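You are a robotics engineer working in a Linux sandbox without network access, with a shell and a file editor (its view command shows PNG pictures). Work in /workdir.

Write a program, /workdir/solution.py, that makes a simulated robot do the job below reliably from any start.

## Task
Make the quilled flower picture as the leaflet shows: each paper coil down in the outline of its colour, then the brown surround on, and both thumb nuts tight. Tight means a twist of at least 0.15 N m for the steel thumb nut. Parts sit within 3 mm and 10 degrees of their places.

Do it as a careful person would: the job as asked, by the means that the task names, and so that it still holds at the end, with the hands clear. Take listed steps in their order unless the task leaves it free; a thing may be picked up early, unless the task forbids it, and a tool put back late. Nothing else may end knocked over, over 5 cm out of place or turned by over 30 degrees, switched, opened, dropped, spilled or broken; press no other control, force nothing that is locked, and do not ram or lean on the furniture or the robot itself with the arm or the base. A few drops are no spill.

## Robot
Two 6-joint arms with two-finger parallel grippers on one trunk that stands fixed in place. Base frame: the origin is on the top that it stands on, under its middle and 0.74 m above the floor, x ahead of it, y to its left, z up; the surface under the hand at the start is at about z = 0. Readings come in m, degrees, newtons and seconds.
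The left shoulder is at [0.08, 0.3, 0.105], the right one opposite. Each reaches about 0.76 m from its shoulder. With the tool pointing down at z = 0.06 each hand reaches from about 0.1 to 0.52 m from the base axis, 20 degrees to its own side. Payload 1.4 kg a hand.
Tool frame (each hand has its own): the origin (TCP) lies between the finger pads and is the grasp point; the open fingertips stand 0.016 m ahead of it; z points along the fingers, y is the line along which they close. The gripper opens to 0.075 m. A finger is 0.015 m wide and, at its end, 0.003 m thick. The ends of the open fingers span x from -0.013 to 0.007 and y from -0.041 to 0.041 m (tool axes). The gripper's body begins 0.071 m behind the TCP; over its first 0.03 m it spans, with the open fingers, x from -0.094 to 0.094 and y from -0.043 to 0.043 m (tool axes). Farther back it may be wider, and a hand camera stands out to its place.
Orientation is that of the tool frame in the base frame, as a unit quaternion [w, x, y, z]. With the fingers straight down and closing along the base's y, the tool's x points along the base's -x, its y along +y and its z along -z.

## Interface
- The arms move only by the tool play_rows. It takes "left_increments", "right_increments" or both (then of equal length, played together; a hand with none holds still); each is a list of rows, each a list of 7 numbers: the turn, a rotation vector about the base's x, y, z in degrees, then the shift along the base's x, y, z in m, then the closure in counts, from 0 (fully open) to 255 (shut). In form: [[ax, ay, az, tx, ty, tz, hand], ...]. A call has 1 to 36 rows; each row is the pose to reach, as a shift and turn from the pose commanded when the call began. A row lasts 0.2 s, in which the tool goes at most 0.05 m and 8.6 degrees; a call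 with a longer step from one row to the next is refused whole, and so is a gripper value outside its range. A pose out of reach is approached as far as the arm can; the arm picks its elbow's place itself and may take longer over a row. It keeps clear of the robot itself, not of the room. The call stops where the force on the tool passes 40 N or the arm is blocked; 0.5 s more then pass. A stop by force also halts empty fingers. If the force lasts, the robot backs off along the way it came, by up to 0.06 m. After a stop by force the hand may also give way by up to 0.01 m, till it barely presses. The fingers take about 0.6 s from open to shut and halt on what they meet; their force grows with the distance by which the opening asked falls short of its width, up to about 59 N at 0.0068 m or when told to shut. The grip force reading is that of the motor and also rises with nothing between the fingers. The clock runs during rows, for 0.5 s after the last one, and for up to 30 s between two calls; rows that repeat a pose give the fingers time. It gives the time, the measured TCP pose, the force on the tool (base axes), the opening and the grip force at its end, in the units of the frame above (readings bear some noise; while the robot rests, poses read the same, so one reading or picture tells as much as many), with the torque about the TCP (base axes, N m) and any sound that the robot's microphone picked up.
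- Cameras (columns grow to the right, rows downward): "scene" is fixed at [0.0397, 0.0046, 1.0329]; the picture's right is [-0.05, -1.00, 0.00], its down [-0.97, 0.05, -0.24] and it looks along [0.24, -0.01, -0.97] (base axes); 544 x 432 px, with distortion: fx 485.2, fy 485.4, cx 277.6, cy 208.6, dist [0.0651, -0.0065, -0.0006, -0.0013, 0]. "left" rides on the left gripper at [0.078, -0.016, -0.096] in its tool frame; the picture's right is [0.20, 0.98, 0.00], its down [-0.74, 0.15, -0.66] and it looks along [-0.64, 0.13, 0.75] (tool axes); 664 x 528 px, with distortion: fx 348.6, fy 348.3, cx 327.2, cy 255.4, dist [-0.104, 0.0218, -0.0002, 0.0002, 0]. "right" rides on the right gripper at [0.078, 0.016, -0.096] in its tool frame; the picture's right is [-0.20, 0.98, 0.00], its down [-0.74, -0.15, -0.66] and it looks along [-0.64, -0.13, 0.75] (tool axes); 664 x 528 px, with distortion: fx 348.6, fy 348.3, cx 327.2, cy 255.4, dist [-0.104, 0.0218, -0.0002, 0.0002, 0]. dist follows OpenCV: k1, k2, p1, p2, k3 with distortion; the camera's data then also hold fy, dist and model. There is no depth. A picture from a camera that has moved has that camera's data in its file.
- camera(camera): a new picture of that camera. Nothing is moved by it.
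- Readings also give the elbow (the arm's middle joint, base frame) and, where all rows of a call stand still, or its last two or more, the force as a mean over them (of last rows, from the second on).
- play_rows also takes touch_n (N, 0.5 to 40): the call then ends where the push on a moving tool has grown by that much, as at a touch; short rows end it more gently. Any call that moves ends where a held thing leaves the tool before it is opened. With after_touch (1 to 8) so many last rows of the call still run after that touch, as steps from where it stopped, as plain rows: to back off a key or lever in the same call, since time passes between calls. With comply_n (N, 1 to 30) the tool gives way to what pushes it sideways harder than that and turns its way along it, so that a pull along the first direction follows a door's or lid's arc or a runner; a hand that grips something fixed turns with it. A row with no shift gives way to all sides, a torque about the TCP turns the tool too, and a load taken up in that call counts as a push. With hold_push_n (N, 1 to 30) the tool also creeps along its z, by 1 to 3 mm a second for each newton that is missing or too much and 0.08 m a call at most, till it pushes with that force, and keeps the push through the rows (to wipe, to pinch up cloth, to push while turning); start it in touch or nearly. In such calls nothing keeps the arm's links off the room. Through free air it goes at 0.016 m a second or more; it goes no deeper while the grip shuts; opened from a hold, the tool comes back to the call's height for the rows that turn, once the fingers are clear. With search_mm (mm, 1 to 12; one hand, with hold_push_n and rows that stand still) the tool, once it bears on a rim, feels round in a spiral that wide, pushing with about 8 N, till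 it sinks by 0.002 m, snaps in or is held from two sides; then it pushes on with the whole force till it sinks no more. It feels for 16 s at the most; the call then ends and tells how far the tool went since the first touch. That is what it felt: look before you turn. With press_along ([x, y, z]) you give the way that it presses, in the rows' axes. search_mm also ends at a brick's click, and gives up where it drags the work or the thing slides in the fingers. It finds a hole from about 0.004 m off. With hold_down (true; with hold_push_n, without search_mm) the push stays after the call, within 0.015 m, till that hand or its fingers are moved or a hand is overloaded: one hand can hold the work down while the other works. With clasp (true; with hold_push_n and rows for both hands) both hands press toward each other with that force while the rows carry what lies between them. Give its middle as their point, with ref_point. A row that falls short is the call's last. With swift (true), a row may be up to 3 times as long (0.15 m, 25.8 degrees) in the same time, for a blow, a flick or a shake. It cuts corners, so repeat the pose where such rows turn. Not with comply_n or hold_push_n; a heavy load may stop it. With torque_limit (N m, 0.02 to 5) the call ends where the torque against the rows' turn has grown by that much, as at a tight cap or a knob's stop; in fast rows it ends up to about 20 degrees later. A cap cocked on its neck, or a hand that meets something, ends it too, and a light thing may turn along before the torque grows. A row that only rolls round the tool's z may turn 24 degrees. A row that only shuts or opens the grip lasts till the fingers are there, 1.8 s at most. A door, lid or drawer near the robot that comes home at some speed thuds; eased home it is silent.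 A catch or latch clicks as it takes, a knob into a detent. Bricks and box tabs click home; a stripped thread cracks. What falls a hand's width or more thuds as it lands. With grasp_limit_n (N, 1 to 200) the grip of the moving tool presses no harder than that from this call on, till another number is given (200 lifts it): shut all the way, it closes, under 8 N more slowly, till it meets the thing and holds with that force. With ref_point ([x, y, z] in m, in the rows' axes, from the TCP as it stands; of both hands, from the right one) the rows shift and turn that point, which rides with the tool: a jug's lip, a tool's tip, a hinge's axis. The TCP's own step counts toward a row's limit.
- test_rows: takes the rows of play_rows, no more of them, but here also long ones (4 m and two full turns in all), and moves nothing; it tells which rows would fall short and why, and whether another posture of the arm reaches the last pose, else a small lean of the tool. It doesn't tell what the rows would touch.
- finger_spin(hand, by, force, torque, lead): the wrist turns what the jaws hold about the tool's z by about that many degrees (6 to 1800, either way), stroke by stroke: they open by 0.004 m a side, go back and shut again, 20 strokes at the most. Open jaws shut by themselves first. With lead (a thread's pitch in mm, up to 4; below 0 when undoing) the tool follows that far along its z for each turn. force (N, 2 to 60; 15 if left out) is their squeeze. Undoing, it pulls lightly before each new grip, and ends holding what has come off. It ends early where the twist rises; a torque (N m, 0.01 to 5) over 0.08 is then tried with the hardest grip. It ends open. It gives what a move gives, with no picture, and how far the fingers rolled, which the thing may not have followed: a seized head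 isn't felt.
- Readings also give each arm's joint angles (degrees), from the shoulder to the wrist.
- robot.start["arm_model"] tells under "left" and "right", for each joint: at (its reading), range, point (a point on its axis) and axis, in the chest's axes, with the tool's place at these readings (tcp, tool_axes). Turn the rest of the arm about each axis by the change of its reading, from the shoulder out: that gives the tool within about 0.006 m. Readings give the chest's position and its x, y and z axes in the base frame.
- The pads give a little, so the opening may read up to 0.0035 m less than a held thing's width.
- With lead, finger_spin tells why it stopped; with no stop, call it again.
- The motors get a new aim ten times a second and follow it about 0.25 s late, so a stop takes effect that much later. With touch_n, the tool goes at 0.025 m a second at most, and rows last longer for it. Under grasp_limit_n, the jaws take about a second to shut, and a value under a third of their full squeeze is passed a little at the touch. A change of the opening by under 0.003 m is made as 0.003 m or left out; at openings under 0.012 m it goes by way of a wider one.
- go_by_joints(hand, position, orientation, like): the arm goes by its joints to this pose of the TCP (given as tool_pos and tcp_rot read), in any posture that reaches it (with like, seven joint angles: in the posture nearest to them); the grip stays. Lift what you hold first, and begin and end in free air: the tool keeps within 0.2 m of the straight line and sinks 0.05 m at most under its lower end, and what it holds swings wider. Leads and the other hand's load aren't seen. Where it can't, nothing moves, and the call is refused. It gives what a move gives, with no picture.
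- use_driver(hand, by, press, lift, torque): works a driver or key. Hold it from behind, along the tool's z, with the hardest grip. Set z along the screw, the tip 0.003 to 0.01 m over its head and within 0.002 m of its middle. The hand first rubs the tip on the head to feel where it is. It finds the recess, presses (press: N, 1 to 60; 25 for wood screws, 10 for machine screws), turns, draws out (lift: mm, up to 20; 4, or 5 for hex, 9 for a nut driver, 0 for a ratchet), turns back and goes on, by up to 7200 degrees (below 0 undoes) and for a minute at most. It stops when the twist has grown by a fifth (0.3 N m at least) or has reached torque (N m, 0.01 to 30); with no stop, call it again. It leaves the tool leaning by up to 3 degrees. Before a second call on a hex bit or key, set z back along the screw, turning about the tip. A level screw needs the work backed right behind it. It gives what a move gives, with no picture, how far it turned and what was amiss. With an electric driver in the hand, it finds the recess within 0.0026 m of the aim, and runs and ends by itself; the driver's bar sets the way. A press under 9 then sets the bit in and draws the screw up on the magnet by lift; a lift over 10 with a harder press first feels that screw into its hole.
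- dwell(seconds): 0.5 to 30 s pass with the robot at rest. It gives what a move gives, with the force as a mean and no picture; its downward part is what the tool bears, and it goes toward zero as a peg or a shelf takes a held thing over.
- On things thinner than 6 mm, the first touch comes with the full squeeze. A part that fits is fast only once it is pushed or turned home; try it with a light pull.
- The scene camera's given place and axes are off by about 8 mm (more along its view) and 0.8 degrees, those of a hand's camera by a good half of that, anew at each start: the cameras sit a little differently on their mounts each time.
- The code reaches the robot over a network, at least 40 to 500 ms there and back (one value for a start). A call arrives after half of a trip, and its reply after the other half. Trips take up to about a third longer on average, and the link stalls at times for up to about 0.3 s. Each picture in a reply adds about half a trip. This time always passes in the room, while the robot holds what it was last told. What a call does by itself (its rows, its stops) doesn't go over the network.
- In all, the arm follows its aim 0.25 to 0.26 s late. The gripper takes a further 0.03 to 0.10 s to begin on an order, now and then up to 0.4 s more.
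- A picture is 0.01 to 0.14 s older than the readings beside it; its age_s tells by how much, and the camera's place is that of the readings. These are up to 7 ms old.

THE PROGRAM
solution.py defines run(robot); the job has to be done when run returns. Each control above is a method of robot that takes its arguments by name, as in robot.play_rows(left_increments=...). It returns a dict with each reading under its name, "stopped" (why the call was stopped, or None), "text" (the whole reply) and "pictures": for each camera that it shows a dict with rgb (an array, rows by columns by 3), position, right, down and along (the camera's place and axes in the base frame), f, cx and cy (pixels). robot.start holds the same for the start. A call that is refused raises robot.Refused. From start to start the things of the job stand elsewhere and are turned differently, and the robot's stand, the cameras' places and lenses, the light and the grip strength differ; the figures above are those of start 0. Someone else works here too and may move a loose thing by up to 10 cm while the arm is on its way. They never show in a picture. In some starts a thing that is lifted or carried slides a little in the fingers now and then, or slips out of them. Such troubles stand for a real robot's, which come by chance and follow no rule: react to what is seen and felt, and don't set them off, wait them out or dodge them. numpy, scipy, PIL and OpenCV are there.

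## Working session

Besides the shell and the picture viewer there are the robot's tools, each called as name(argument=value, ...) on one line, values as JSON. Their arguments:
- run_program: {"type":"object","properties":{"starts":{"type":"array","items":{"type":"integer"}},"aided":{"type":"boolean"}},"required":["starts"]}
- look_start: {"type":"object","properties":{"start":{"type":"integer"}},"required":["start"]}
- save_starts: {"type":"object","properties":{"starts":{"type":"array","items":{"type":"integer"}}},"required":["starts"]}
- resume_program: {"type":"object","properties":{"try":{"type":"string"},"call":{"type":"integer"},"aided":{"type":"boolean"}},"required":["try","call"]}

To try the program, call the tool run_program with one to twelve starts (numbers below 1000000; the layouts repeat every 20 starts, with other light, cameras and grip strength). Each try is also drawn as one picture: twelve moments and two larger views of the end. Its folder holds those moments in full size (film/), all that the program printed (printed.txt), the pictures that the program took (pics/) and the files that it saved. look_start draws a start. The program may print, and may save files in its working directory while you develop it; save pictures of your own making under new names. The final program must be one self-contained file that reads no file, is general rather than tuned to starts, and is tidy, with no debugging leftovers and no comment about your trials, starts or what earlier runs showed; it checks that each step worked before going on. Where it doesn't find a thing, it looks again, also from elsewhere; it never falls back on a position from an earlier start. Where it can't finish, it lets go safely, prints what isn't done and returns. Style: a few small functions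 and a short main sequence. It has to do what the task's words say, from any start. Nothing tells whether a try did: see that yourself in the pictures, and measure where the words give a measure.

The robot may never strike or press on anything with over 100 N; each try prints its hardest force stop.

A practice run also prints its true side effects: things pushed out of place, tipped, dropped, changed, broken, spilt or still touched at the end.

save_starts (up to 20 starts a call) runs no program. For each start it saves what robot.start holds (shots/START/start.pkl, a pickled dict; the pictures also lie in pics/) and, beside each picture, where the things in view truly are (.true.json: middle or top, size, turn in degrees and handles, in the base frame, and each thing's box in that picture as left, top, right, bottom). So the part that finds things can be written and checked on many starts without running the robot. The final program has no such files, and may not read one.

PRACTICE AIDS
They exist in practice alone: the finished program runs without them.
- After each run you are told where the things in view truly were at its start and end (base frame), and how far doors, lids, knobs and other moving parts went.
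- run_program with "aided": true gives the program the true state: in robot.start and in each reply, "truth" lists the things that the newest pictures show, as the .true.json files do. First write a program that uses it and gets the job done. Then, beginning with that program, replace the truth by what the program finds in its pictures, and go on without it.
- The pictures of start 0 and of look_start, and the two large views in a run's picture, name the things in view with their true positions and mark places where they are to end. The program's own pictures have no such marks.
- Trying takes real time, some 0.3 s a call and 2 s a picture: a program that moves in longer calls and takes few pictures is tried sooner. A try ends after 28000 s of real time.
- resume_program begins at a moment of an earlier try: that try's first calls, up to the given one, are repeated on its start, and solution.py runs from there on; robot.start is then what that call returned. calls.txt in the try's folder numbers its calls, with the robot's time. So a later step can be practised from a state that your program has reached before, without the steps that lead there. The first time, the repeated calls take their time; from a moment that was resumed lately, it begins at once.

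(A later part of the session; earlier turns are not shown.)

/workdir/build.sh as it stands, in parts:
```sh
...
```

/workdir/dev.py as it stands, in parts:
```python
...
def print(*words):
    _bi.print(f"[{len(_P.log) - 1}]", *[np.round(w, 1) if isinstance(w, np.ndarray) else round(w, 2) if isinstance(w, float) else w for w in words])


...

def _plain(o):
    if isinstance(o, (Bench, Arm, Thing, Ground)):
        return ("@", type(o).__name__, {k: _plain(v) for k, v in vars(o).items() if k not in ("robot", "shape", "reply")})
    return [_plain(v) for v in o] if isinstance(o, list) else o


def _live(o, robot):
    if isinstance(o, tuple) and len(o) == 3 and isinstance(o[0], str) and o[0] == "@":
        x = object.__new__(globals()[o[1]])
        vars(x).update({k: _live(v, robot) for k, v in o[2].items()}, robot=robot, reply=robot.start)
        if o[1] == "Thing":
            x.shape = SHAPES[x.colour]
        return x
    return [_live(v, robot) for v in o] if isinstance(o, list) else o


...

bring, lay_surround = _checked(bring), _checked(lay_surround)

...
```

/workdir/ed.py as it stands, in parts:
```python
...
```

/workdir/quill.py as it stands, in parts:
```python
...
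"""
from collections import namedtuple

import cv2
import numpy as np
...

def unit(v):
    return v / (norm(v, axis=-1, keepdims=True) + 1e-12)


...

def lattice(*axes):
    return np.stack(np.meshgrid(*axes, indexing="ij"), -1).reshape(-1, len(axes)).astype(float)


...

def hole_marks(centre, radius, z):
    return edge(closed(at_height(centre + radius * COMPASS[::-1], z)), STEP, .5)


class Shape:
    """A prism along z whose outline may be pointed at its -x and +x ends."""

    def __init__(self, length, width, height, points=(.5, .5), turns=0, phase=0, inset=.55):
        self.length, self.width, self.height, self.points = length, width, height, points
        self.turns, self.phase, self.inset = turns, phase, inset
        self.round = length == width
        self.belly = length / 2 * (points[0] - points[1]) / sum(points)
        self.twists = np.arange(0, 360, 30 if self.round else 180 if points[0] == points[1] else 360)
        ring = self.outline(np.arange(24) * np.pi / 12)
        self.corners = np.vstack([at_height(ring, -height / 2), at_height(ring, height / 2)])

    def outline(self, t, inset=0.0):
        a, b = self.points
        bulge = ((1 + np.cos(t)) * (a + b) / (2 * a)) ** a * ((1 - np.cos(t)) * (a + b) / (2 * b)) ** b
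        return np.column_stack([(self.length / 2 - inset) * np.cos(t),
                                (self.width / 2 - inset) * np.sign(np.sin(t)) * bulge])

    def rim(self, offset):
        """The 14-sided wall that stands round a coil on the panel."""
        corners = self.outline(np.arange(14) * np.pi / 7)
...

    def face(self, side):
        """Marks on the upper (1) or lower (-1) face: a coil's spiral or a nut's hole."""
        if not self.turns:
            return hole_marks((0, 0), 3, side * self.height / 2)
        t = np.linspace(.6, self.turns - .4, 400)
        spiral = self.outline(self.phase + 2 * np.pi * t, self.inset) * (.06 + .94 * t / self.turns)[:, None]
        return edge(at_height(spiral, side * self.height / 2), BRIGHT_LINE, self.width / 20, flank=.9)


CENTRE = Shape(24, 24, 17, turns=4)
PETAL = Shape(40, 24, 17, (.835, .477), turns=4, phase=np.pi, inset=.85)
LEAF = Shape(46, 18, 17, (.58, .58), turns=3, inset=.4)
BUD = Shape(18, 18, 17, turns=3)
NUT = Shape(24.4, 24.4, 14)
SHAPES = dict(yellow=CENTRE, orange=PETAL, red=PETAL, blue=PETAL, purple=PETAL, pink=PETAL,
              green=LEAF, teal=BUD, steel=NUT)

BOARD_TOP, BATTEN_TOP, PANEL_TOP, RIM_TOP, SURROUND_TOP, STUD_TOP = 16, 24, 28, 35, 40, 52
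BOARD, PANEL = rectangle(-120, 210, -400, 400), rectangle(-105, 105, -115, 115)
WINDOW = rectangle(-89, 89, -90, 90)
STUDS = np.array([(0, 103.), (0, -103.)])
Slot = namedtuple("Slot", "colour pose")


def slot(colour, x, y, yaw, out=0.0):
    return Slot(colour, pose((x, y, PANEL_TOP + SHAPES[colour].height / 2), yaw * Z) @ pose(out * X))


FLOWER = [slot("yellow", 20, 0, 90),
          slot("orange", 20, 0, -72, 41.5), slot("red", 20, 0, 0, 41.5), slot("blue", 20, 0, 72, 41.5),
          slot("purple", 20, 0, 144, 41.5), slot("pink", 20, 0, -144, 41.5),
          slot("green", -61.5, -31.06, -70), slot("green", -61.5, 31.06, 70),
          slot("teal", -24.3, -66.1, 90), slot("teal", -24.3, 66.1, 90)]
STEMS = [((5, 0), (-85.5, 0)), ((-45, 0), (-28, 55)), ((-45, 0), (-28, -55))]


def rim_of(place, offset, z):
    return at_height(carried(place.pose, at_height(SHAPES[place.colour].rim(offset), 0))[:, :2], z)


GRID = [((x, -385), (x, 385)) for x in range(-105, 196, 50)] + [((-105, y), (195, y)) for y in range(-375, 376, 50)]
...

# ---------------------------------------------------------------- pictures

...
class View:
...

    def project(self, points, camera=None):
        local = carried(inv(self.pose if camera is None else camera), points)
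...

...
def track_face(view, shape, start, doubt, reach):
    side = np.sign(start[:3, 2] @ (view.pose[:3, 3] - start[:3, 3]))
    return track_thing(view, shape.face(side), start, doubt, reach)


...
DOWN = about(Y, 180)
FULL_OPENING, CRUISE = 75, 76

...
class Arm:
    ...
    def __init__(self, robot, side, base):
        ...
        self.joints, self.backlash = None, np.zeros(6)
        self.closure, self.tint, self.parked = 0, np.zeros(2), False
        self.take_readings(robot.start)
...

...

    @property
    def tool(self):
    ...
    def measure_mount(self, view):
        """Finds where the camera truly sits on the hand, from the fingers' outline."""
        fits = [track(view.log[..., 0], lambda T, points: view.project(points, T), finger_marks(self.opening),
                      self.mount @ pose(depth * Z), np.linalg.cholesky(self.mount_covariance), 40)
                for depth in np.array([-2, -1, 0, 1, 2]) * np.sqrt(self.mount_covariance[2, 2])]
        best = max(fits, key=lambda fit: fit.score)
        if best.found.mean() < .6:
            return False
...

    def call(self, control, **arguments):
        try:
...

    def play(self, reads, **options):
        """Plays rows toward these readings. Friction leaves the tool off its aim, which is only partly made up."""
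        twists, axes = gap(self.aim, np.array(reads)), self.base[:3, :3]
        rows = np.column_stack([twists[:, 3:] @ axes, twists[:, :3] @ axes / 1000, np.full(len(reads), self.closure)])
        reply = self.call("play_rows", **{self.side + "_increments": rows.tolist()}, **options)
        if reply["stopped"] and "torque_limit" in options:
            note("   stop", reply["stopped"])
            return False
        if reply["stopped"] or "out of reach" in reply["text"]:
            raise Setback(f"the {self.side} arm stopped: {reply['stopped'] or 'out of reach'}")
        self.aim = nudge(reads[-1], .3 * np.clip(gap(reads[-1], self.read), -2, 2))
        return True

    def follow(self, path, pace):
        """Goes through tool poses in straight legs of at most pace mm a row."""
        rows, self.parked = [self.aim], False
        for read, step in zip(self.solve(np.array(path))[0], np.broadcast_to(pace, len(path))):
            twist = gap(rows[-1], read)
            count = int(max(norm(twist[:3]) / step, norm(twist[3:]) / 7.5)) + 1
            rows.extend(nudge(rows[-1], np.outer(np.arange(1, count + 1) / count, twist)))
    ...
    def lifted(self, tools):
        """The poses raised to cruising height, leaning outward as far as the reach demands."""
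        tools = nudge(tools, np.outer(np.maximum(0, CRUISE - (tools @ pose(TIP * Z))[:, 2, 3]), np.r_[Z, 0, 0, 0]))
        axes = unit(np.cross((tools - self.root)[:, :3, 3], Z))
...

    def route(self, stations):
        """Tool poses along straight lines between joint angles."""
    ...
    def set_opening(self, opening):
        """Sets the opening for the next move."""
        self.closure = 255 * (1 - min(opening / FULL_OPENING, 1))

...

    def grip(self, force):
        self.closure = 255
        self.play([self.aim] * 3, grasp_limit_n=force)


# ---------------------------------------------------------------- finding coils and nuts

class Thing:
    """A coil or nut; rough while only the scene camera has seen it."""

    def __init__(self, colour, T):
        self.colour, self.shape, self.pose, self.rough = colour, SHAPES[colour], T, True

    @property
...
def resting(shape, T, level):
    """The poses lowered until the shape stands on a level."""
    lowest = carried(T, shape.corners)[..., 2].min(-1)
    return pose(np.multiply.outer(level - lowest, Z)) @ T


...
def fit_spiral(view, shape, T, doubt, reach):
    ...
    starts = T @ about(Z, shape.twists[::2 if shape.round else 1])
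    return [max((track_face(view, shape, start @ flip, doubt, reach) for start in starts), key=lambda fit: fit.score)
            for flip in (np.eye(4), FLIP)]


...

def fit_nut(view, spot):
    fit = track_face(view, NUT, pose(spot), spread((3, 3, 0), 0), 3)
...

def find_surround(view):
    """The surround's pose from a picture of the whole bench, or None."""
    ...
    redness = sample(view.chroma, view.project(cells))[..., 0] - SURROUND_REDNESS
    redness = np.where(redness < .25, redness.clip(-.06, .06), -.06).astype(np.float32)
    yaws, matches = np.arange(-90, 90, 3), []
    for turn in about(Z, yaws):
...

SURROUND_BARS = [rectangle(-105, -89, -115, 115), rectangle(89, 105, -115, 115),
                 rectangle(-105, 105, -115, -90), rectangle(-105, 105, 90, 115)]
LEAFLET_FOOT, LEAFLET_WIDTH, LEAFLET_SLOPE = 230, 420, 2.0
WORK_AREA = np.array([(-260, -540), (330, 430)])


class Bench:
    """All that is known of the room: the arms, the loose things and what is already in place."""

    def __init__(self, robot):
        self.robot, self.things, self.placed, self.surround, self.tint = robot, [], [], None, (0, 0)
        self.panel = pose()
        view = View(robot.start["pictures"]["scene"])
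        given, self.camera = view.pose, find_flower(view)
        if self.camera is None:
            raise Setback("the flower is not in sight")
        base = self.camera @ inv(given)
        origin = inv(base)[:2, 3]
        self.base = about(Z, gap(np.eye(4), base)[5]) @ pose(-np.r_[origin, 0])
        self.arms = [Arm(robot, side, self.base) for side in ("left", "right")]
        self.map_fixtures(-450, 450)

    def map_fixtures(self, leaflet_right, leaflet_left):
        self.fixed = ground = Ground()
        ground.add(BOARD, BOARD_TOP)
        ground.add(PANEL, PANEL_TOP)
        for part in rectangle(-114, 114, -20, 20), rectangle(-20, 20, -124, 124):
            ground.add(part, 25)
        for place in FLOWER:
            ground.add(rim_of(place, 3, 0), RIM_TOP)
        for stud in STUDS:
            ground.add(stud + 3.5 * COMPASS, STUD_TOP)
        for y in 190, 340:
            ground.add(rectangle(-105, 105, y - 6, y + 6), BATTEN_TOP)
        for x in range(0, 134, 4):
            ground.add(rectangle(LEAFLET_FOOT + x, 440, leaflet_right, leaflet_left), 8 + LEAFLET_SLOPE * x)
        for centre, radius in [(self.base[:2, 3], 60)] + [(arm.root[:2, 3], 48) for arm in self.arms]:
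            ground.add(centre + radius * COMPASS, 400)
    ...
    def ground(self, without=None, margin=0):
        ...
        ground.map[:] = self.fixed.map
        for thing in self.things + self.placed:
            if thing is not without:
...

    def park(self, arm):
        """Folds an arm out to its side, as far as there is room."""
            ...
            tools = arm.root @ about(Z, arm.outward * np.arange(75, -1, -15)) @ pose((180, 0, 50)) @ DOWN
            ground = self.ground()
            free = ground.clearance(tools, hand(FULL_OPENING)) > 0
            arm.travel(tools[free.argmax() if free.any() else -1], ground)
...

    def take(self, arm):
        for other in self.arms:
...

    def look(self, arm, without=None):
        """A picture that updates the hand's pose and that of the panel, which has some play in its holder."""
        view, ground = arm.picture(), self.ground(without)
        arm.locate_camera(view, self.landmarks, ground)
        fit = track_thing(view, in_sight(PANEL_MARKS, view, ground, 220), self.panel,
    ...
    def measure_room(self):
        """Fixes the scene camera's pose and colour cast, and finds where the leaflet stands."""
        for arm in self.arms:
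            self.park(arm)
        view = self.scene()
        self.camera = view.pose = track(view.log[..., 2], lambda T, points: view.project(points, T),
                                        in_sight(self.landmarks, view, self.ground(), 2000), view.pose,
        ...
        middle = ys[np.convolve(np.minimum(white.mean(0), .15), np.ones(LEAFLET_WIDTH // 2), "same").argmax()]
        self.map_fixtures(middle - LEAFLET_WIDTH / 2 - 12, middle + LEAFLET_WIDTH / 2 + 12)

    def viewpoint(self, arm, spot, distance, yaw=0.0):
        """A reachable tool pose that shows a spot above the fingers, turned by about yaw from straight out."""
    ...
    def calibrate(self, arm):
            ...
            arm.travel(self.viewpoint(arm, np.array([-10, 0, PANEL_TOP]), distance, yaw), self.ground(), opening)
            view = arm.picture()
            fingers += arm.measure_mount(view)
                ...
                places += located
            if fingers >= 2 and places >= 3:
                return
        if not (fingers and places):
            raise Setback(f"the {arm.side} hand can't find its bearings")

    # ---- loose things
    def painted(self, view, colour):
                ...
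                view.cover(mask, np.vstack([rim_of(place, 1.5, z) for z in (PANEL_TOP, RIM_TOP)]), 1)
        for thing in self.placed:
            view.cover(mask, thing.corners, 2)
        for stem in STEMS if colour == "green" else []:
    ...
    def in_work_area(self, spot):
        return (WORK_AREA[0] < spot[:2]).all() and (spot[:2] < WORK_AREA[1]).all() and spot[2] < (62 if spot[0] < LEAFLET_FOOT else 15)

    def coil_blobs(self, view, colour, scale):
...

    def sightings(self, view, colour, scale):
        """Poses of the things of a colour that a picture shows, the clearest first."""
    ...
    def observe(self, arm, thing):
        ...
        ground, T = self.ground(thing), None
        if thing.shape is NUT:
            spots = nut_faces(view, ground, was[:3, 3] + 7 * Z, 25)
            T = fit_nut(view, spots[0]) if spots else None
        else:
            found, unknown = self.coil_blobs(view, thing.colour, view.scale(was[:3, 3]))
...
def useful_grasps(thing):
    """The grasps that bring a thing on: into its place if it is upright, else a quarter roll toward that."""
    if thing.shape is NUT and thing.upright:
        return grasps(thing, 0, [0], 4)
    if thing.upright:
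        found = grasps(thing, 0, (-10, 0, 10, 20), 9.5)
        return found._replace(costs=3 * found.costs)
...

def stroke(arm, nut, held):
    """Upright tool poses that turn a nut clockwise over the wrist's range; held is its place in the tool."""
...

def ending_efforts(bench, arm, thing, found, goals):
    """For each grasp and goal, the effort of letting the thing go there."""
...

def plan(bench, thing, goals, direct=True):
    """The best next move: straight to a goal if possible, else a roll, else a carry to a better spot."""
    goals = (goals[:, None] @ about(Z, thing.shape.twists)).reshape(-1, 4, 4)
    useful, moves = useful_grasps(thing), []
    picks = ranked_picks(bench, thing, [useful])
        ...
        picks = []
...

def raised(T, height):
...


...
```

View /workdir/v/a.png

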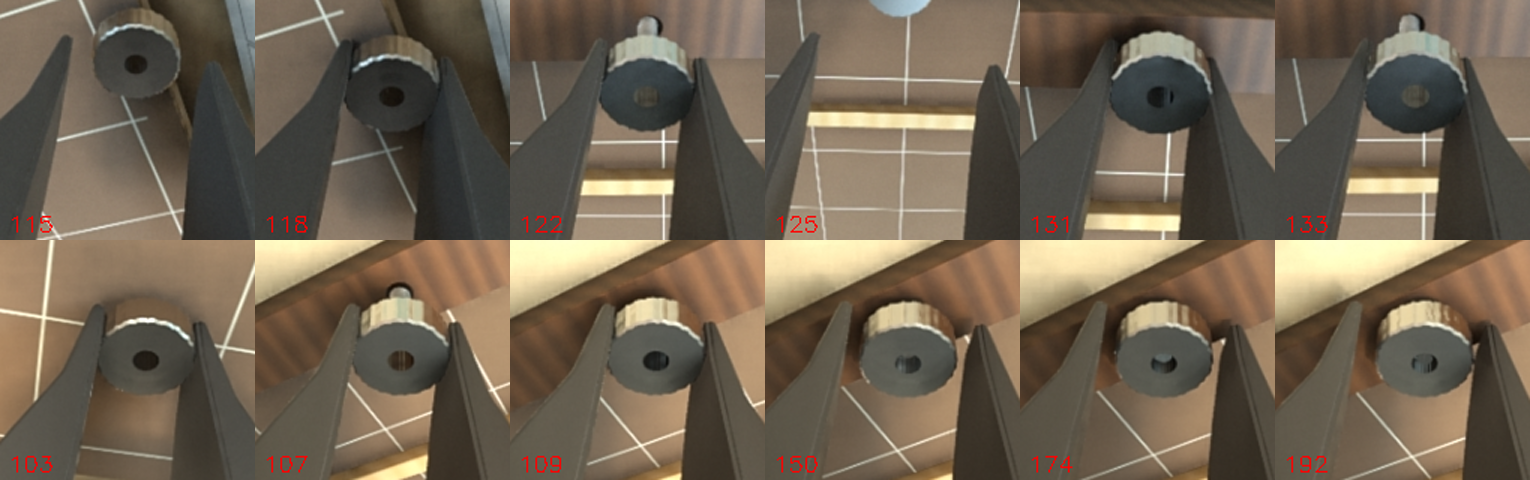

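```bash
cd /workdir && cat > t42.py <<'E'
from replay import *
import io,contextlib
out=[]
for f in ('runs/012_start7','runs/012_start10','runs/012_start2','runs/011_start7','runs/011_start10','runs/011_start2','runs/011_start4'):
    m=load(f+'/solution.py'); old=m.track_face; r=Replay(f); seen=set()
    def tf(view,shape,start,doubt,reach):
        fit=old(view,shape,start,doubt,reach)
        if shape is m.NUT and r.i not in seen:
            seen.add(r.i); out.append((f,r.i,list(r.reply(r.i)['pictures'].values())[0],view.pose.copy(),view.hidden.copy(),start,doubt,fit.pose,fit.score))
        return fit
    m.track_face=tf
    try:
        with contextlib.redirect_stdout(io.StringIO()): m.run(r)
    except Done: pass
pickle.dump(out,open('v/nuts.pkl','wb')); print(len(out))
E
python t42.py; cat > t43.py <<'E'
import quill as q, pickle, numpy as np, cv2
np.set_printoptions(suppress=True,precision=2,linewidth=200)
D=[d for d in pickle.load(open('v/nuts.pkl','rb')) if '012' in d[0]]
def edges(v):
    s=cv2.GaussianBlur(v.log,(0,0),.6)
    return np.sqrt(sum(cv2.Sobel(s,-1,*d)**2 for d in ((1,0),(0,1))).sum(2))
ring=lambda r,sp: q.edge(q.closed(q.at_height(r*q.COMPASS,7)),q.BRIGHT_LINE,sp,flank=.5)
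V=[]
for f,i,pic,P,hid,start,doubt,T,sc in D:
    v=q.View(pic); v.pose=P; v.hidden=hid; V.append((v,edges(v)))
for r in 10.9,11.3,11.7,12.1:
  for gain in .5,1:
    marks=np.vstack([ring(3,.5),ring(r,1.2)]); R=[]
    for (f,i,pic,P,hid,start,doubt,T,sc),(v,e) in zip(D,V):
        fit=max((q.track_thing(v,marks,start,doubt,k,e*gain) for k in (0,2,5)),key=lambda f:f.score)
        R.append(np.r_[sc,fit.score,q.gap(T,fit.pose)[:3],doubt[2,2]>1,np.allclose(P[2,3],-96,atol=25)])
    R=np.array(R); g=(R[:,0]>.9)&(R[:,6]>0); s=R[:,5]>0
    print(r,gain,'score min/5%/mean',np.percentile(R[:,1],(0,5,50)),'in hand vs hole',R[g,2:4].mean(0),R[g,2:4].std(0),g.sum(),'stud dz',R[s,4].mean().round(2),R[s,4].std().round(2))
marks=np.vstack([ring(3,.5),ring(11.5,1.2)])
print([(d[0][-2:],d[1],round(float(d[8]),2),round(float(max(q.track_thing(v,marks,d[5],d[6],k,e).score for k in (0,2,5))),2),round(float(max(q.track_thing(v,marks,q.nudge(d[5],[-16,9,0,0,0,0]),d[6],k,e).score for k in (0,2,5))),2)) for d,(v,e) in zip(D,V) if d[8]<.6])
E
python t43.py
```

```text
79
10.9 0.5 score min/5%/mean [-0.03 -0.02  0.1 ] in hand vs hole [0.1 0. ] [0.18 0.1 ] 21 stud dz 2.32 3.09
10.9 1 score min/5%/mean [-0.09 -0.06  0.07] in hand vs hole [0.02 0.07] [0.25 0.14] 21 stud dz 2.17 3.1
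11.3 0.5 score min/5%/mean [-0.11  0.04  0.3 ] in hand vs hole [0.17 0.02] [0.1  0.14] 21 stud dz 3.74 3.02
11.3 1 score min/5%/mean [-0.18  0.02  0.29] in hand vs hole [ 0.2  -0.03] [0.1  0.16] 21 stud dz 2.49 3.06
11.7 0.5 score min/5%/mean [-0.07  0.07  0.42] in hand vs hole [-0.05 -0.02] [0.13 0.08] 21 stud dz 3.63 3.61
11.7 1 score min/5%/mean [-0.1   0.02  0.44] in hand vs hole [-0.04 -0.05] [0.13 0.09] 21 stud dz 2.67 3.67
12.1 0.5 score min/5%/mean [0.02 0.09 0.38] in hand vs hole [-0.12 -0.06] [0.15 0.04] 21 stud dz 3.18 4.3
12.1 1 score min/5%/mean [-0.03  0.08  0.4 ] in hand vs hole [-0.12 -0.07] [0.16 0.07] 21 stud dz 2.29 4.34
[('t7', 122, -0.04, 0.5, 0.13), ('t7', 131, 0.54, 0.14, 0.11), ('t7', 133, 0.12, 0.09, 0.17), ('10', 132, 0.56, 0.69, 0.04), ('10', 168, 0.37, 0.58, 0.07), ('10', 192, 0.56, 0.71, 0.04), ('t2', 193, 0.5, 0.03, 0.07), ('t2', 199, 0.55, 0.04, 0.09), ('t2', 205, 0.44, 0.03, 0.06), ('t2', 211, 0.43, 0.05, 0.2), ('t2', 217, 0.49, 0.06, 0.09), ('t2', 223, 0.42, 0.16, 0.04), ('t2', 229, 0.38, 0.07, 0.06), ('t2', 235, 0.45, 0.12, 0.14), ('t2', 241, 0.44, 0.05, 0.07), ('t2', 247, 0.53, 0.1, 0.05), ('t2', 253, 0.52, 0.06, 0.08), ('t2', 259, 0.55, 0.14, 0.05), ('t2', 265, 0.46, 0.09, 0.17), ('t2', 271, 0.49, 0.07, 0.05), ('t2', 289, 0.43, 0.13, 0.0), ('t2', 295, 0.41, 0.1, 0.07), ('t2', 301, 0.58, 0.19, 0.0), ('t2', 307, 0.48, 0.15, 0.19)]
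```

```bash
cd /workdir && cat > t43.py <<'E'
import quill as q, pickle, numpy as np, cv2
np.set_printoptions(suppress=True,precision=2,linewidth=200)
D=[d for d in pickle.load(open('v/nuts.pkl','rb')) if '012' in d[0] and not ('start2' in d[0] and d[1]>180)]
ring=lambda r,sp: q.edge(q.closed(q.at_height(r*q.COMPASS[::-1],7)),q.STEP,sp,flank=.2)
V=[]
for f,i,pic,P,hid,start,doubt,T,sc in D:
    v=q.View(pic); v.pose=P; v.hidden=hid; V.append(v)
for r in 11.1,11.4,11.7,12.0:
    marks=np.vstack([ring(3,1),ring(r,1)]); R=[]
    for (f,i,pic,P,hid,start,doubt,T,sc),v in zip(D,V):
        fit=max((q.track_thing(v,marks,start,doubt,k) for k in (0,2,5)),key=lambda f:f.score)
        R.append(np.r_[sc,fit.score,q.gap(T,fit.pose)[:3],doubt[2,2]>1,np.allclose(P[2,3],-96,atol=25)])
    R=np.array(R); g=(R[:,0]>.9)&(R[:,6]>0); s=R[:,5]>0
    print(r,'score min/5%/med',np.percentile(R[:,1],(0,5,50)),'in hand vs hole',R[g,2:4].mean(0),R[g,2:4].std(0),g.sum(),'stud dz',R[s,4].mean().round(2),R[s,4].std().round(2))
marks=np.vstack([ring(3,1),ring(11.6,1)])
for d,v in zip(D,V):
    f=max((q.track_thing(v,marks,d[5],d[6],k) for k in (0,2,5)),key=lambda f:f.score)
    if d[8]<.6 or f.score<.6 or d[6][2,2]>1: print(d[0][-2:],d[1],round(d[8],2),round(f.score,2),f.pose[:3,3],round(max(q.track_thing(v,marks,q.nudge(d[5],[-16,9,0,0,0,0]),d[6],k).score for k in (0,2,5)),2))
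E
python t43.py
```

```text
11.1 score min/5%/med [0.16 0.31 0.44] in hand vs hole [ 0.44 -0.03] [0.36 0.54] 21 stud dz 0.91 0.37
11.4 score min/5%/med [0.09 0.23 0.49] in hand vs hole [ 0.3  -0.08] [0.09 0.25] 21 stud dz 1.0 0.25
11.7 score min/5%/med [-0.02  0.22  0.54] in hand vs hole [ 0.04 -0.04] [0.17 0.18] 21 stud dz 0.22 0.22
12.0 score min/5%/med [-0.14  0.1   0.55] in hand vs hole [-0.08 -0.19] [0.17 0.28] 21 stud dz -0.79 0.22
t7 113 1.0 0.32 [205.7   55.03  22.97] 0.18
t7 118 0.96 0.45 [-1.54  0.2  12.18] 0.18
t7 122 -0.04 0.5 [-1.69  0.53 12.18] 0.03
t7 125 1.0 0.12 [ -0.45 106.67  45.77] 0.1
t7 127 0.93 0.45 [ -0.15 108.94  45.77] 0.17
t7 131 0.54 0.43 [-2.38 -0.47 12.2 ] 0.15
t7 133 0.12 0.25 [-2.52  0.02 12.2 ] 0.19
t7 143 1.0 0.3 [ 191.19 -161.3    22.72] 0.16
10 97 1.0 0.31 [142.8  152.51  22.02] 0.13
10 103 0.99 0.44 [-1.61  0.39 13.5 ] 0.01
10 105 0.72 0.58 [-1.71  0.42 13.5 ] 0.06
10 109 0.97 0.59 [-1.9   0.49 13.5 ] 0.0
10 114 0.98 0.57 [ -0.81 102.28  53.87] -0.01
10 120 0.92 0.57 [ -0.35 102.55  53.44] 0.06
10 126 0.95 0.59 [ -0.24 102.62  53.07] 0.07
10 132 0.56 0.58 [ -0.12 102.78  52.47] 0.09
10 138 0.99 0.58 [  0.02 102.63  52.33] 0.09
10 144 0.82 0.56 [  0.2  102.78  51.72] 0.08
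10 150 0.66 0.57 [  0.14 102.95  51.16] 0.07
10 156 0.81 0.53 [  0.32 102.64  51.07] 0.06
10 162 0.76 0.55 [  0.31 102.9   50.38] 0.09
10 168 0.37 0.48 [  0.29 102.95  49.94] 0.11
10 174 0.64 0.54 [  0.37 103.03  49.42] 0.14
10 180 0.86 0.59 [  0.38 103.11  48.89] 0.11
10 186 0.83 0.62 [  0.4  102.97  48.61] 0.15
10 192 0.56 0.55 [  0.43 103.01  48.29] 0.12
t2 124 1.0 0.15 [194.51 104.78  22.33] 0.17
t2 130 0.98 0.55 [ 0.19  0.2  12.31] 0.19
t2 136 0.91 0.59 [-0.53  0.57 12.31] 0.08
t2 154 1.0 0.02 [ -7.41 103.77  61.44] 0.12
t2 156 0.8 0.32 [ -6.95 105.86  61.22] 0.02
t2 158 0.69 0.34 [ -5.33 107.32  61.36] 0.23
t2 162 0.99 0.5 [-1.57  0.46 16.23] 0.08
t2 164 0.99 0.51 [-1.7   0.6  16.23] 0.1
t2 166 0.99 0.5 [-1.64  0.54 16.23] 0.08
t2 168 0.99 0.51 [-1.65  0.54 16.23] -0.02
t2 170 0.99 0.51 [-1.68  0.56 16.23] 0.03
t2 172 0.99 0.52 [-1.62  0.54 16.23] 0.15
t2 174 0.99 0.51 [-1.66  0.56 16.23] 0.03
t2 176 0.92 0.46 [-1.62  0.48 16.23] 0.06
t2 178 0.71 0.46 [-1.52  0.4  16.23] -0.02
t2 180 0.7 0.46 [-1.56  0.36 16.23] -0.01
```

```bash
cd /workdir && cat > t43.py <<'E'
import quill as q, pickle, numpy as np, cv2
np.set_printoptions(suppress=True,precision=2,linewidth=200)
D=[d for d in pickle.load(open('v/nuts.pkl','rb')) if '012' in d[0]]
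ring=lambda r,sp: q.edge(q.closed(q.at_height(r*q.COMPASS[::-1],7)),q.STEP,sp,flank=.2)
for r,cut in (11.75,0),(11.75,.3),(11.6,0):
  out=[];R=[]
  for f,i,pic,P,hid,start,doubt,T,sc in D:
    v=q.View(pic); v.pose=P; v.hidden=hid
    eye=q.unit((np.linalg.inv(start)@P)[:2,3]); e=ring(r,.6); e=e[e[:,0,:2]@eye>cut*r]
    marks=np.vstack([ring(3,1),e])
    fit=max((q.track_thing(v,marks,start,doubt,k) for k in (0,2,5)),key=lambda f:f.score)
    bare='start2' in f and i>180
    R.append(np.r_[sc,fit.score,q.gap(T,fit.pose)[:3],doubt[2,2]>1,np.allclose(P[2,3],-96,atol=25),bare])
    if not bare and max(sc,fit.score)<.75: out.append((f[-2:],i,round(sc,2),round(fit.score,2)))
  R=np.array(R); b=R[:,7]>0; g=(R[:,0]>.9)&(R[:,6]>0)&~b; s=(R[:,5]>0)&~b
  print(r,cut,'in hand vs hole',R[g,2:4].mean(0),R[g,2:4].std(0),'score',np.percentile(R[(R[:,6]>0)&~b,1],(0,10,50)),'stud dz',R[s,4].mean().round(2),R[s,4].std().round(2),'bare max',R[b,:2].max(0)); print([tuple(map(str,o)) for o in out])
E
python t43.py
```

```text
11.75 0 in hand vs hole [ 0.17 -0.6 ] [0.13 0.63] score [0.44 0.64 0.67] stud dz -0.08 0.17 bare max [0.83 0.66]
[('t7', '122', '-0.04', '0.44'), ('t7', '131', '0.54', '0.74'), ('t7', '133', '0.12', '0.67'), ('10', '105', '0.72', '0.61'), ('10', '132', '0.56', '0.42'), ('10', '150', '0.66', '0.42'), ('10', '168', '0.37', '0.34'), ('10', '174', '0.64', '0.43'), ('10', '192', '0.56', '0.43'), ('t2', '158', '0.69', '0.62'), ('t2', '178', '0.71', '0.64'), ('t2', '180', '0.7', '0.64')]
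11.75 0.3 in hand vs hole [ 0.17 -0.54] [0.12 0.6 ] score [0.49 0.76 0.8 ] stud dz -0.12 0.16 bare max [0.83 0.78]
[('t7', '122', '-0.04', '0.49'), ('t7', '133', '0.12', '0.7'), ('10', '132', '0.56', '0.61'), ('10', '150', '0.66', '0.61'), ('10', '168', '0.37', '0.54'), ('10', '174', '0.64', '0.63'), ('10', '192', '0.56', '0.58'), ('t2', '158', '0.69', '0.75')]
11.6 0 in hand vs hole [ 0.22 -0.26] [0.08 0.32] score [0.45 0.59 0.66] stud dz -0.28 0.17 bare max [0.83 0.65]
[('t7', '122', '-0.04', '0.45'), ('t7', '131', '0.54', '0.74'), ('t7', '133', '0.12', '0.66'), ('10', '105', '0.72', '0.61'), ('10', '132', '0.56', '0.4'), ('10', '150', '0.66', '0.42'), ('10', '168', '0.37', '0.35'), ('10', '174', '0.64', '0.43'), ('10', '192', '0.56', '0.45'), ('t2', '158', '0.69', '0.59'), ('t2', '178', '0.71', '0.64'), ('t2', '180', '0.7', '0.63')]
```

```bash
cd /workdir && rm -rf src_v2 && cp -r src src_v2 && cat > e4.py <<'E'
from ed import *
# ---------- geometry
sub('a','''def unit(v):''','''def raised(T, height):
    return pose(np.multiply.outer(height, Z)) @ T


def near(T, U, shift, turn):
    twist = gap(T, U)
    return norm(twist[:3]) < shift and norm(twist[3:]) < turn


def apart(T, U):
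    """The level distance between two poses."""
    return norm((T - U)[:2, 3])


def unit(v):''',
'''def hole_marks(centre, radius, z):
    return edge(closed(at_height(centre + radius * COMPASS[::-1], z)), STEP, .5)
''','''def dark_disc(centre, radius, z, spacing=.5):
    return edge(closed(at_height(centre + radius * COMPASS[::-1], z)), STEP, spacing)
''')
between('a','class Shape:','    def outline(','''class Shape:
    """A prism along z whose outline may be pointed at its -x and +x ends; a coil unless said otherwise."""
    handle = np.zeros(3)    # the point that comes between the jaws
    force = 8               # the grip, in N
    floor = 9.5             # how far over its underside the fingertips stay
    depth = 7               # how far it sinks into its place
    clear = .55             # the score with which its face counts as seen

    def __init__(self, length, width, height, points=(.5, .5), turns=0, phase=0, inset=.55):
        self.length, self.width, self.height, self.points = length, width, height, points
        self.turns, self.phase, self.inset = turns, phase, inset
        self.round = length == width
        self.belly = length / 2 * (points[0] - points[1]) / sum(points)
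        self.twists = np.arange(0, 360, 30 if self.round else 180 if points[0] == points[1] else 360)
        ring = self.outline(np.arange(24) * np.pi / 12)
        self.corners = np.vstack([at_height(ring, -height / 2), at_height(ring, height / 2)])
        self.parts = [self.corners]
        self.feet = np.array([(end * (length - width), 0, -height / 2) for end in (-.8, .8)])

''')
between('a','    def face(self, side):','def rim_of(','''    def face(self, side):
        """Marks along the spiral of the upper (1) or lower (-1) face."""
        t = np.linspace(.6, self.turns - .4, 400)
        spiral = self.outline(self.phase + 2 * np.pi * t, self.inset) * (.06 + .94 * t / self.turns)[:, None]
        return edge(at_height(spiral, side * self.height / 2), BRIGHT_LINE, self.width / 20, flank=.9)


class Nut(Shape):
    force, floor, depth, clear = 35, 4, 6, .3

    def face(self, side):
        """Marks round the hole and round the face, which mirrors the dark hand."""
        return np.vstack([dark_disc((0, 0), radius, side * self.height / 2, 1) for radius in (3, 11.75)])


BOARD_TOP, BATTEN_TOP, PANEL_TOP, RIM_TOP, SURROUND_TOP, STUD_TOP = 16, 24, 28, 35, 40, 52
BOARD, PANEL = rectangle(-120, 210, -400, 400), rectangle(-105, 105, -115, 115)
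WINDOW = rectangle(-89, 89, -90, 90)
STUDS = np.array([(0, 103.), (0, -103.)])


class Surround:
    """The brown frame; it is held by a side bar, across the first of its two holes."""
    feet = at_height(STUDS, -6)
    handle, force, width, round = at_height(STUDS, 0)[0], 200, 25, False
    parts = [np.vstack([at_height(rectangle(*bar), z) for z in (-6, 6)]) for bar in
             ((-105, -89, -115, 115), (89, 105, -115, 115), (-105, 105, -115, -90), (-105, 105, 90, 115))]
    corners = at_height(np.vstack([lattice((-97, 97), np.arange(-108, 109, 6)),
                                   lattice(np.r_[-94:-9:6, 10:95:6], (-103, 103))]), -6)


CENTRE = Shape(24, 24, 17, turns=4)
PETAL = Shape(40, 24, 17, (.835, .477), turns=4, phase=np.pi, inset=.85)
LEAF = Shape(46, 18, 17, (.58, .58), turns=3, inset=.4)
BUD = Shape(18, 18, 17, turns=3)
NUT, SURROUND = Nut(24.4, 24.4, 14), Surround()
SHAPES = dict(yellow=CENTRE, orange=PETAL, red=PETAL, blue=PETAL, purple=PETAL, pink=PETAL,
              green=LEAF, teal=BUD, steel=NUT, brown=SURROUND)


class Place:
    """Where a part belongs on the panel."""

    def __init__(self, colour, x, y, yaw=0.0, out=0.0, foot=PANEL_TOP):
        self.colour, self.shape = colour, SHAPES[colour]
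        self.pose = pose((x, y, foot + self.shape.height / 2), yaw * Z) @ pose(out * X)


FLOWER = [Place("yellow", 20, 0, 90),
          Place("orange", 20, 0, -72, 41.5), Place("red", 20, 0, 0, 41.5), Place("blue", 20, 0, 72, 41.5),
          Place("purple", 20, 0, 144, 41.5), Place("pink", 20, 0, -144, 41.5),
          Place("green", -61.5, -31.06, -70), Place("green", -61.5, 31.06, 70),
          Place("teal", -24.3, -66.1, 90), Place("teal", -24.3, 66.1, 90)]
NUTS = [Place("steel", *stud, foot=STUD_TOP - NUT.depth) for stud in STUDS]
HOME = pose((0, 0, (PANEL_TOP + SURROUND_TOP) / 2))
STEMS = [((5, 0), (-85.5, 0)), ((-45, 0), (-28, 55)), ((-45, 0), (-28, -55))]


''')
sub('a','SHAPES[place.colour].rim(offset)','place.shape.rim(offset)')
# ---------- vision
sub('b','''    side = np.sign(start[:3, 2] @ (view.pose[:3, 3] - start[:3, 3]))
    return track_thing(view, shape.face(side), start, doubt, reach)
''','''    """Fits the face that is in sight; a spiral also matches a turn off, so several reaches are tried."""
    marks = shape.face(np.sign(start[:3, 2] @ (view.pose[:3, 3] - start[:3, 3])))
    return best_fit(track_thing(view, marks, start, doubt, share * reach) for share in (0, .4, 1))


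def best_fit(fits):
    return max(fits, key=lambda fit: fit.score)
''')
# ---------- arm
sub('c','self.closure, self.tint, self.parked = 0, np.zeros(2), False','self.closure, self.tint, self.parked, self.load = 0, np.zeros(2), False, None',
'''        fits = [track(view.log[..., 0], lambda T, points: view.project(points, T), finger_marks(self.opening),
                      self.mount @ pose(depth * Z), np.linalg.cholesky(self.mount_covariance), 40)
                for depth in np.array([-2, -1, 0, 1, 2]) * np.sqrt(self.mount_covariance[2, 2])]
        best = max(fits, key=lambda fit: fit.score)
''','''        best = best_fit(track(view.log[..., 0], lambda T, points: view.project(points, T), finger_marks(self.opening),
                              self.mount @ pose(depth * Z), np.linalg.cholesky(self.mount_covariance), 40)
                        for depth in np.arange(-2, 3) * np.sqrt(self.mount_covariance[2, 2]))
''')
between('c','    def call(self, control','    def follow(','''    def play(self, reads, **options):
        """Plays rows toward these readings; False where a torque limit ended them.

        Friction leaves the tool off its aim, which is only partly made up."""
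        twists, axes = gap(self.aim, np.array(reads)), self.base[:3, :3]
        rows = np.column_stack([twists[:, 3:] @ axes, twists[:, :3] @ axes / 1000, np.full(len(reads), self.closure)])
        try:
            reply = self.robot.play_rows(**{self.side + "_increments": rows.tolist()}, **options)
        except self.robot.Refused as refusal:
            raise Setback(f"a move was refused: {refusal}") from None
        self.take_readings(reply)
        if "torque" in (reply["stopped"] or ""):
            return False
        if reply["stopped"] or "out of reach" in reply["text"]:
            raise Setback(f"the {self.side} arm stopped: {reply['stopped'] or 'out of reach'}")
        self.aim = nudge(reads[-1], .3 * np.clip(gap(reads[-1], self.read), -2, 2))
        return True

''')
sub('c','''    def route(self, stations):''','''    def rise(self):
        self.glide(self.lifted(self.tool[None])[0])

    def route(self, stations):''',
'''        tools = nudge(tools, np.outer(np.maximum(0, CRUISE - (tools @ pose(TIP * Z))[:, 2, 3]), np.r_[Z, 0, 0, 0]))''',
'''        tools = raised(tools, np.maximum(0, CRUISE - (tools @ pose(TIP * Z))[:, 2, 3]))''',
'''    def grip(self, force):
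        self.closure = 255
        self.play([self.aim] * 3, grasp_limit_n=force)
''','''    def grip(self, force, width):
        self.closure = SHUT
        self.play([self.aim] * 3, grasp_limit_n=force)
        if not width - 7 < self.opening < width + 4:
            raise Setback("the part isn't properly between the fingers")
''','self.closure = 255 * (1','self.closure = SHUT * (1','FULL_OPENING, CRUISE = 75, 76','FULL_OPENING, SHUT, CRUISE = 75, 255, 76')
# ---------- things
sub('d','''    """A coil or nut; rough while only the scene camera has seen it."""

    def __init__(self, colour, T):
        self.colour, self.shape, self.pose, self.rough = colour, SHAPES[colour], T, True
''','''    """A part; rough until a hand has seen it close. While it is carried, held is its pose in the tool."""

    def __init__(self, colour, T):
        self.colour, self.shape, self.pose, self.rough, self.held = colour, SHAPES[colour], T, True, None
''','finding coils and nuts','finding the parts',
'''    lowest = carried(T, shape.corners)[..., 2].min(-1)
    return pose(np.multiply.outer(level - lowest, Z)) @ T
''','''    return raised(T, level - carried(T, shape.corners)[..., 2].min(-1))
''',
'''    return [max((track_face(view, shape, start @ flip, doubt, reach) for start in starts), key=lambda fit: fit.score)
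            for flip in (np.eye(4), FLIP)]
''','''    return [best_fit(track_face(view, shape, start @ flip, doubt, reach) for start in starts) for flip in (np.eye(4), FLIP)]
''')
between('d','def fit_nut(view, spot):','def find_surround(','''def fit_nut(view, ground, was):
    """The pose of a nut about where it was, by its hole or else by its face; or None."""
    for spot in nut_faces(view, ground, was[:3, 3] + 7 * Z, 25):
        fit = track_thing(view, dark_disc((0, 0), 3, 7), pose(spot), spread((3, 3, 0), 0), 3)
        if fit.score > .5:
            return fit.pose
    fit = track_face(view, NUT, was, spread((3, 3, 0), 0), 8)
    return fit.pose if fit.score > NUT.clear else None


def fit_place(view, shape, home):
    """The pose of a nut on its stud or a coil in its outline, or None; and whether it sits as it should."""
    if shape is NUT:
        fit = best_fit(track_face(view, NUT, raised(home, -sunk), spread((.3, .3, 2), 0), 2) for sunk in (0, 3, 6))
        return (fit.pose, True) if fit.score > NUT.clear else (None, False)
    leans = at_height(np.vstack([12 * COMPASS[::4], 25 * COMPASS[::2]]), 0)
    askew = np.vstack([resting(shape, home @ pose(turn=leans), PANEL_TOP), raised(home, [shape.depth])])
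    for starts in home[None], askew, home[None] @ FLIP:
        starts = (starts[:, None] @ about(Z, shape.twists[::2 if shape.round else 1])).reshape(-1, 4, 4)
        fit = best_fit(track_face(view, shape, start, spread(3, (6, 6, 15)), 5) for start in starts)
        if fit.score > shape.clear:
            face, due = (carried(T, shape.height / 2 * Z[None]) for T in (fit.pose, home))
            aside = norm(view.on_level(view.project(face), due[0, 2]) - due)
            return fit.pose, slant(fit.pose) < 6.5 and aside < 2.2 and fit.pose[2, 3] < home[2, 3] + 4.5
    return None, False


def track_surround(view, start, doubt, reach, from_y=-np.inf):
    """Fits the surround's silhouette, which is redder than all that lies round it."""
    eye, marks = (inv(start) @ view.pose)[:2, 3], []
    for polygon in PANEL, WINDOW[::-1]:
        for a, b in zip(polygon, np.roll(polygon, -1, 0)):
            wall_shows = np.linalg.det([b - a, eye - a]) < 0
            marks += [edge(at_height([a, b], -6 if wall_shows else 6), STEP, 3, flank=.5)] * int(min(a[1], b[1]) > from_y)
    return track_thing(view, np.vstack(marks), start, doubt, reach, view.redness, 3)


def fit_surround(view, ground, was):
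    """The surround's pose, or None; where it lies about flat on what is under it, it is taken to lie just so."""
    fit = track_surround(view, was, spread(4, 1.5), 8)
    if fit.found.mean() < .55:
        starts = pose(turn=lattice(*[np.arange(-7.5, 8, 2.5)] * 2, [0])) @ pose(turn=yaw_of(was) * Z)
        starts = (pose(lattice([was[0, 3]], [was[1, 3]], np.arange(22, 60, 6)))[:, None] @ starts).reshape(-1, 4, 4)
        starts = starts[np.abs(ground.clearance(starts, SURROUND.corners) - 10) < 15]
        fit = best_fit([fit] + [track_surround(view, start, spread(4, 1.5), 12) for start in starts])
    flat = pose(fit.pose[:3, 3], yaw_of(fit.pose) * Z)
    height = ground.clearance(flat, SURROUND.corners)
    if abs(height) < 3.5 and slant(fit.pose) < 2.5:
        fit = track_surround(view, raised(flat, -height), spread((1, 1, 0), (0, 0, .5)), 2)
    note("surround", fit.found.mean(), fit.score, gap(np.eye(4), fit.pose))
    return fit.pose if fit.found.mean() > .4 else None


def fit_bar(view, was):
    """Fits the surround from close by: its place by the first hole, its turn by that hole's bar."""
    hole = track_thing(view, dark_disc(STUDS[0], 3.8, 6), was, spread((1.5, .7, 0), 0), 5)
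    start, doubt = hole.pose if hole.score > .7 else was, np.zeros((6, 6))
    doubt[:, 5] = np.r_[start[:3, :3] @ np.radians(np.cross(SURROUND.handle, Z)), start[:3, 2]] / 2
    fit = track_surround(view, start, doubt, 3, from_y=0)
    note("  bar", hole.score, fit.found.mean(), gap(was, start)[:2], gap(was, fit.pose)[3:].round(2).tolist())
    return fit._replace(score=max(hole.score, fit.found.mean()))


''')
sub('d','''    redness = np.where(redness < .25, redness.clip(-.06, .06), -.06).astype(np.float32)
''','''    redness = (np.where(redness < .25, redness.clip(-.06, .06), -.06) * view.sees(cells)).astype(np.float32)
''')
sub('a','def lattice(*axes):','''def yaw_of(T):
    return np.degrees(np.arctan2(T[1, 0], T[0, 0]))


def lattice(*axes):''')
sub('b','''    def project(self, points, camera=None):''','''    @cached_property
    def redness(self):
        excess = self.rgb[..., 0] + 8 - np.exp(SURROUND_REDNESS + self.tint[0]) * (self.rgb[..., 1] + 8)
        return cv2.GaussianBlur(excess, (0, 0), 1) / 50

    def project(self, points, camera=None):''')
sub('a','from collections import namedtuple\n','from collections import namedtuple\nfrom functools import cached_property\n')
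# ---------- bench
between('e','SURROUND_BARS = ','    def map_fixtures(','''LEAFLET_FOOT, LEAFLET_WIDTH, LEAFLET_SLOPE = 230, 420, 2.0
WORK_AREA = np.array([(-260, -540), (330, 430)])
SEARCH_SPOTS = [(0, 0)] + [(x, y) for y in (-130, -280, -420, 130, 300) for x in (-110, 40, 170)]
COUNTS = Counter([place.colour for place in FLOWER + NUTS] + ["brown"])


def first_sight(robot):
    """The newest readings, a scene picture and the camera's true pose; draws the hands back if they hide the flower."""
    reply = shown = robot.start
    for _ in range(4):
        view = View(shown["pictures"]["scene"])
        camera = find_flower(view)
        if camera is not None:
            return reply, view, camera
        back = [[0, 0, 0, -.02 * row, 0, 0, 0] for row in (1, 2, 3, 3)]
        reply = robot.play_rows(left_increments=back, right_increments=back)
        shown = robot.camera(camera="scene")
    raise Setback("the flower is not in sight")


class Bench:
    """All that is known of the room: the arms, the loose things and what is already in its place."""

    def __init__(self, robot):
        self.robot, self.things, self.placed, self.tried = robot, [], {}, set()
        self.panel, self.tint = pose(), (0, 0)
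        reply, view, self.camera = first_sight(robot)
        base = self.camera @ inv(view.pose)
        self.base = about(Z, yaw_of(base)) @ pose(-np.r_[inv(base)[:2, 3], 0])
        self.arms = [Arm(robot, side, self.base) for side in ("left", "right")]
        for arm in self.arms:
            arm.take_readings(reply)
        self.map_fixtures(-450, 450)

''')
sub('a','from collections import namedtuple','from collections import Counter, namedtuple')
between('e','        for thing in self.things + self.placed:','    def park(','''        for thing in self.things + list(self.placed.values()):
            for part in [] if thing is without else thing.shape.parts:
                part = carried(thing.pose, part)
                ground.add(part, part[:, 2].max(), margin and margin + 2 * thing.rough)
        return ground

''')
between('e','    def take(self, arm):','    @property','''    def take(self, arm=None):
        """Parks all arms but this one."""
        for other in self.arms:
            if other is not arm:
                self.park(other)
        return arm

''')
sub('e','''    def look(self, arm, without=None):''','''    def look(self, arm):''','self.ground(without)\n        arm.locate','self.ground()\n        arm.locate',
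'''        for arm in self.arms:
            self.park(arm)
        view = self.scene()
''','''        self.take()
        view = self.scene()
''','''LEAFLET_WIDTH / 2 + 12)
''','''LEAFLET_WIDTH / 2 + 12)
        self.survey(self.scene(), SHAPES)
''')
between('e','    def viewpoint(','            view = arm.picture()','''    def go_see(self, spot, distance, yaw=0.0, arms=None, opening=FULL_OPENING):
        """Points a hand at a spot, turned by about yaw from straight out; gives the arm that does it."""
        choices, ground, options = lattice(yaw + np.arange(-90, 91, 15), np.arange(0, 46, 5)), self.ground(), []
        for arm in arms or self.arms:
            out = spot - arm.root[:3, 3]
            tools = (pose(spot, np.degrees(np.arctan2(out[1], out[0])) * Z) @ about(Y, -choices[:, 1])
                     @ about(Z, choices[:, 0]) @ DOWN @ pose((-10, 0, -distance)))
            costs = effort(arm, tools, ground, FULL_OPENING) + np.abs(choices - (yaw, 0)) @ (.2, .3) + 8 * arm.parked
            options.append((costs.min(), arm, tools[costs.argmin()]))
        cost, arm, tool = min(options, key=lambda option: option[0])
        if cost == np.inf:
            raise Setback("that spot can't be looked at")
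        self.take(arm).travel(tool, ground, opening)
        return arm

    def calibrate(self, arm):
        """Looks at the flower from several sides until the hand knows its fingers and its place."""
        fingers = places = 0
        for yaw, distance, opening in ((0, 150, 75), (60, 130, 45), (-60, 110, 30), (30, 170, 60), (-30, 120, 50)):
            self.go_see(np.array([-10, 0, PANEL_TOP]), distance, yaw, [arm], opening)
''')
sub('e','''            if fingers >= 2 and places >= 3:
                return
        if not (fingers and places):
            raise Setback(f"the {arm.side} hand can't find its bearings")
''','''            if fingers >= 2 and places >= 3:
                break
        return fingers > 0 and places > 0
''','for thing in self.placed:\n            view.cover','for thing in self.placed.values():\n            view.cover',
'''        return (WORK_AREA[0] < spot[:2]).all() and (spot[:2] < WORK_AREA[1]).all() and spot[2] < (62 if spot[0] < LEAFLET_FOOT else 15)
''','''        inside = (WORK_AREA[0] < spot[:2]).all() and (spot[:2] < WORK_AREA[1]).all()
        return inside and spot[2] < (62 if spot[0] < LEAFLET_FOOT else 15)
''')
between('e','    def sightings(',None,'''    def loose(self, colour):
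        return [thing for thing in self.things if thing.colour == colour]

    def sightings(self, view, colour):
        """Poses of the loose things of a colour that a picture shows, the clearest first."""
        if colour == "brown":
            return [T for T in [find_surround(view)] if T is not None]
        if colour == "steel":
            frames = [HOME] + [thing.pose for thing in self.loose("brown")]
            holes = carried(np.array(frames), SURROUND.feet).reshape(-1, 3)
            spots = nut_faces(view, self.fixed, np.r_[WORK_AREA.mean(0), 30], np.ptp(WORK_AREA, axis=0) / 2)
            return [pose(spot) for spot in spots if self.in_work_area(spot) and norm((holes - spot)[:, :2], axis=1).min() > 9]
        found, unknown = self.coil_blobs(view, colour, view.scale(view.on_level(view.middle, 25)[0]))
        fits = [fit_coil(view, SHAPES[colour], blob, unknown, self.fixed) for blob, _ in found]
        return [T for _, T in sorted(fits, key=lambda fit: fit[0])]

    def survey(self, view, colours):
        """Adds what a picture newly shows; things that are out of sight are kept."""
        for colour in colours:
            count, known = COUNTS[colour] - sum(place.colour == colour for place in self.placed), self.loose(colour)
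            seen = [next((thing for thing in known if apart(thing.pose, T) < 14), Thing(colour, T))
                    for T in (self.sightings(view, colour) if count else [])]
            self.things = [thing for thing in self.things if thing not in known] + list(dict.fromkeys(seen + known))[:count]

    def fit_near(self, view, thing):
        """The pose of a thing that lies about where it was, or None."""
        was, ground = thing.pose, self.ground(thing)
        if thing.shape is SURROUND:
            return fit_surround(view, ground, was)
        if thing.shape is NUT:
            return fit_nut(view, ground, was)
        for place in FLOWER:
            if place.colour == thing.colour and apart(place.pose, was) < 12:
                T = fit_place(view, thing.shape, self.panel @ place.pose)[0]
                if T is not None:
                    return T
        found, unknown = self.coil_blobs(view, thing.colour, view.scale(was[:3, 3]))
        close = [blob for blob, spot in found if apart(pose(spot), was) < 30]
        return fit_coil(view, thing.shape, max(close, key=len), unknown, ground, was[:3, 2])[1] if close else None

    def observe(self, arm, thing):
        """Takes a close look at a thing; it is forgotten if it isn't about where it was."""
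        T = self.fit_near(self.look(arm), thing)
        if T is None:
            self.things.remove(thing)
            raise Setback(f"the {thing.colour} part is not where it was")
        thing.pose, thing.rough = T, False

    def find(self, colour, home):
        """The loose thing of a colour nearest to home; looks again with the arms away, and with the hands."""
        if len(self.loose(colour)) < COUNTS[colour] - sum(place.colour == colour for place in self.placed):
            self.take()
        self.survey(self.scene(), [other for other in SHAPES if other != "brown" or colour == "brown"])
        for spot in at_height(np.array(SEARCH_SPOTS), BOARD_TOP):
            if not self.loose(colour):
                self.survey(self.look(self.go_see(spot, 170)), [colour])
        if not self.loose(colour):
            raise Setback(f"no {colour} part is in sight")
        return min(self.loose(colour), key=lambda thing: apart(thing.pose, home))

    def inspect(self, place):
        """Looks, if need be from several sides, what is in a place; tells whether it sits as it should."""
        for yaw in 0, 45, -45:
            view = self.look(self.go_see(place.pose[:3, 3], 55, yaw))
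            T, sits = fit_place(view, place.shape, self.panel @ place.pose)
            note("inspect", place.colour, sits, None if T is None else gap(self.panel @ place.pose, T)[:3], None if T is None else slant(T))
            if T is not None:
                break
        self.placed.pop(place, None)
        if T is not None:
            self.things = [thing for thing in self.things if thing.colour != place.colour or apart(thing.pose, T) > 16]
            if sits:
                self.placed[place] = Thing(place.colour, self.panel @ place.pose)
            else:
                self.things.insert(0, Thing(place.colour, T))
        return sits


''')
# ---------- plan
sub('f','''    if thing.shape is NUT and thing.upright:
        return grasps(thing, 0, [0], 4)
''','','found = grasps(thing, 0, (-10, 0, 10, 20), 9.5)','found = grasps(thing, 0, (-10, 0, 10, 20), thing.shape.floor)',
'''    if thing.shape is NUT:
        tools = stroke(arm, goals[0, :3, 3], inv(found.tools[0])[:3, 3])
        return np.full((len(found.tools), 1), effort(arm, tools, bench.ground(thing), found.width + 7).max())
''','',
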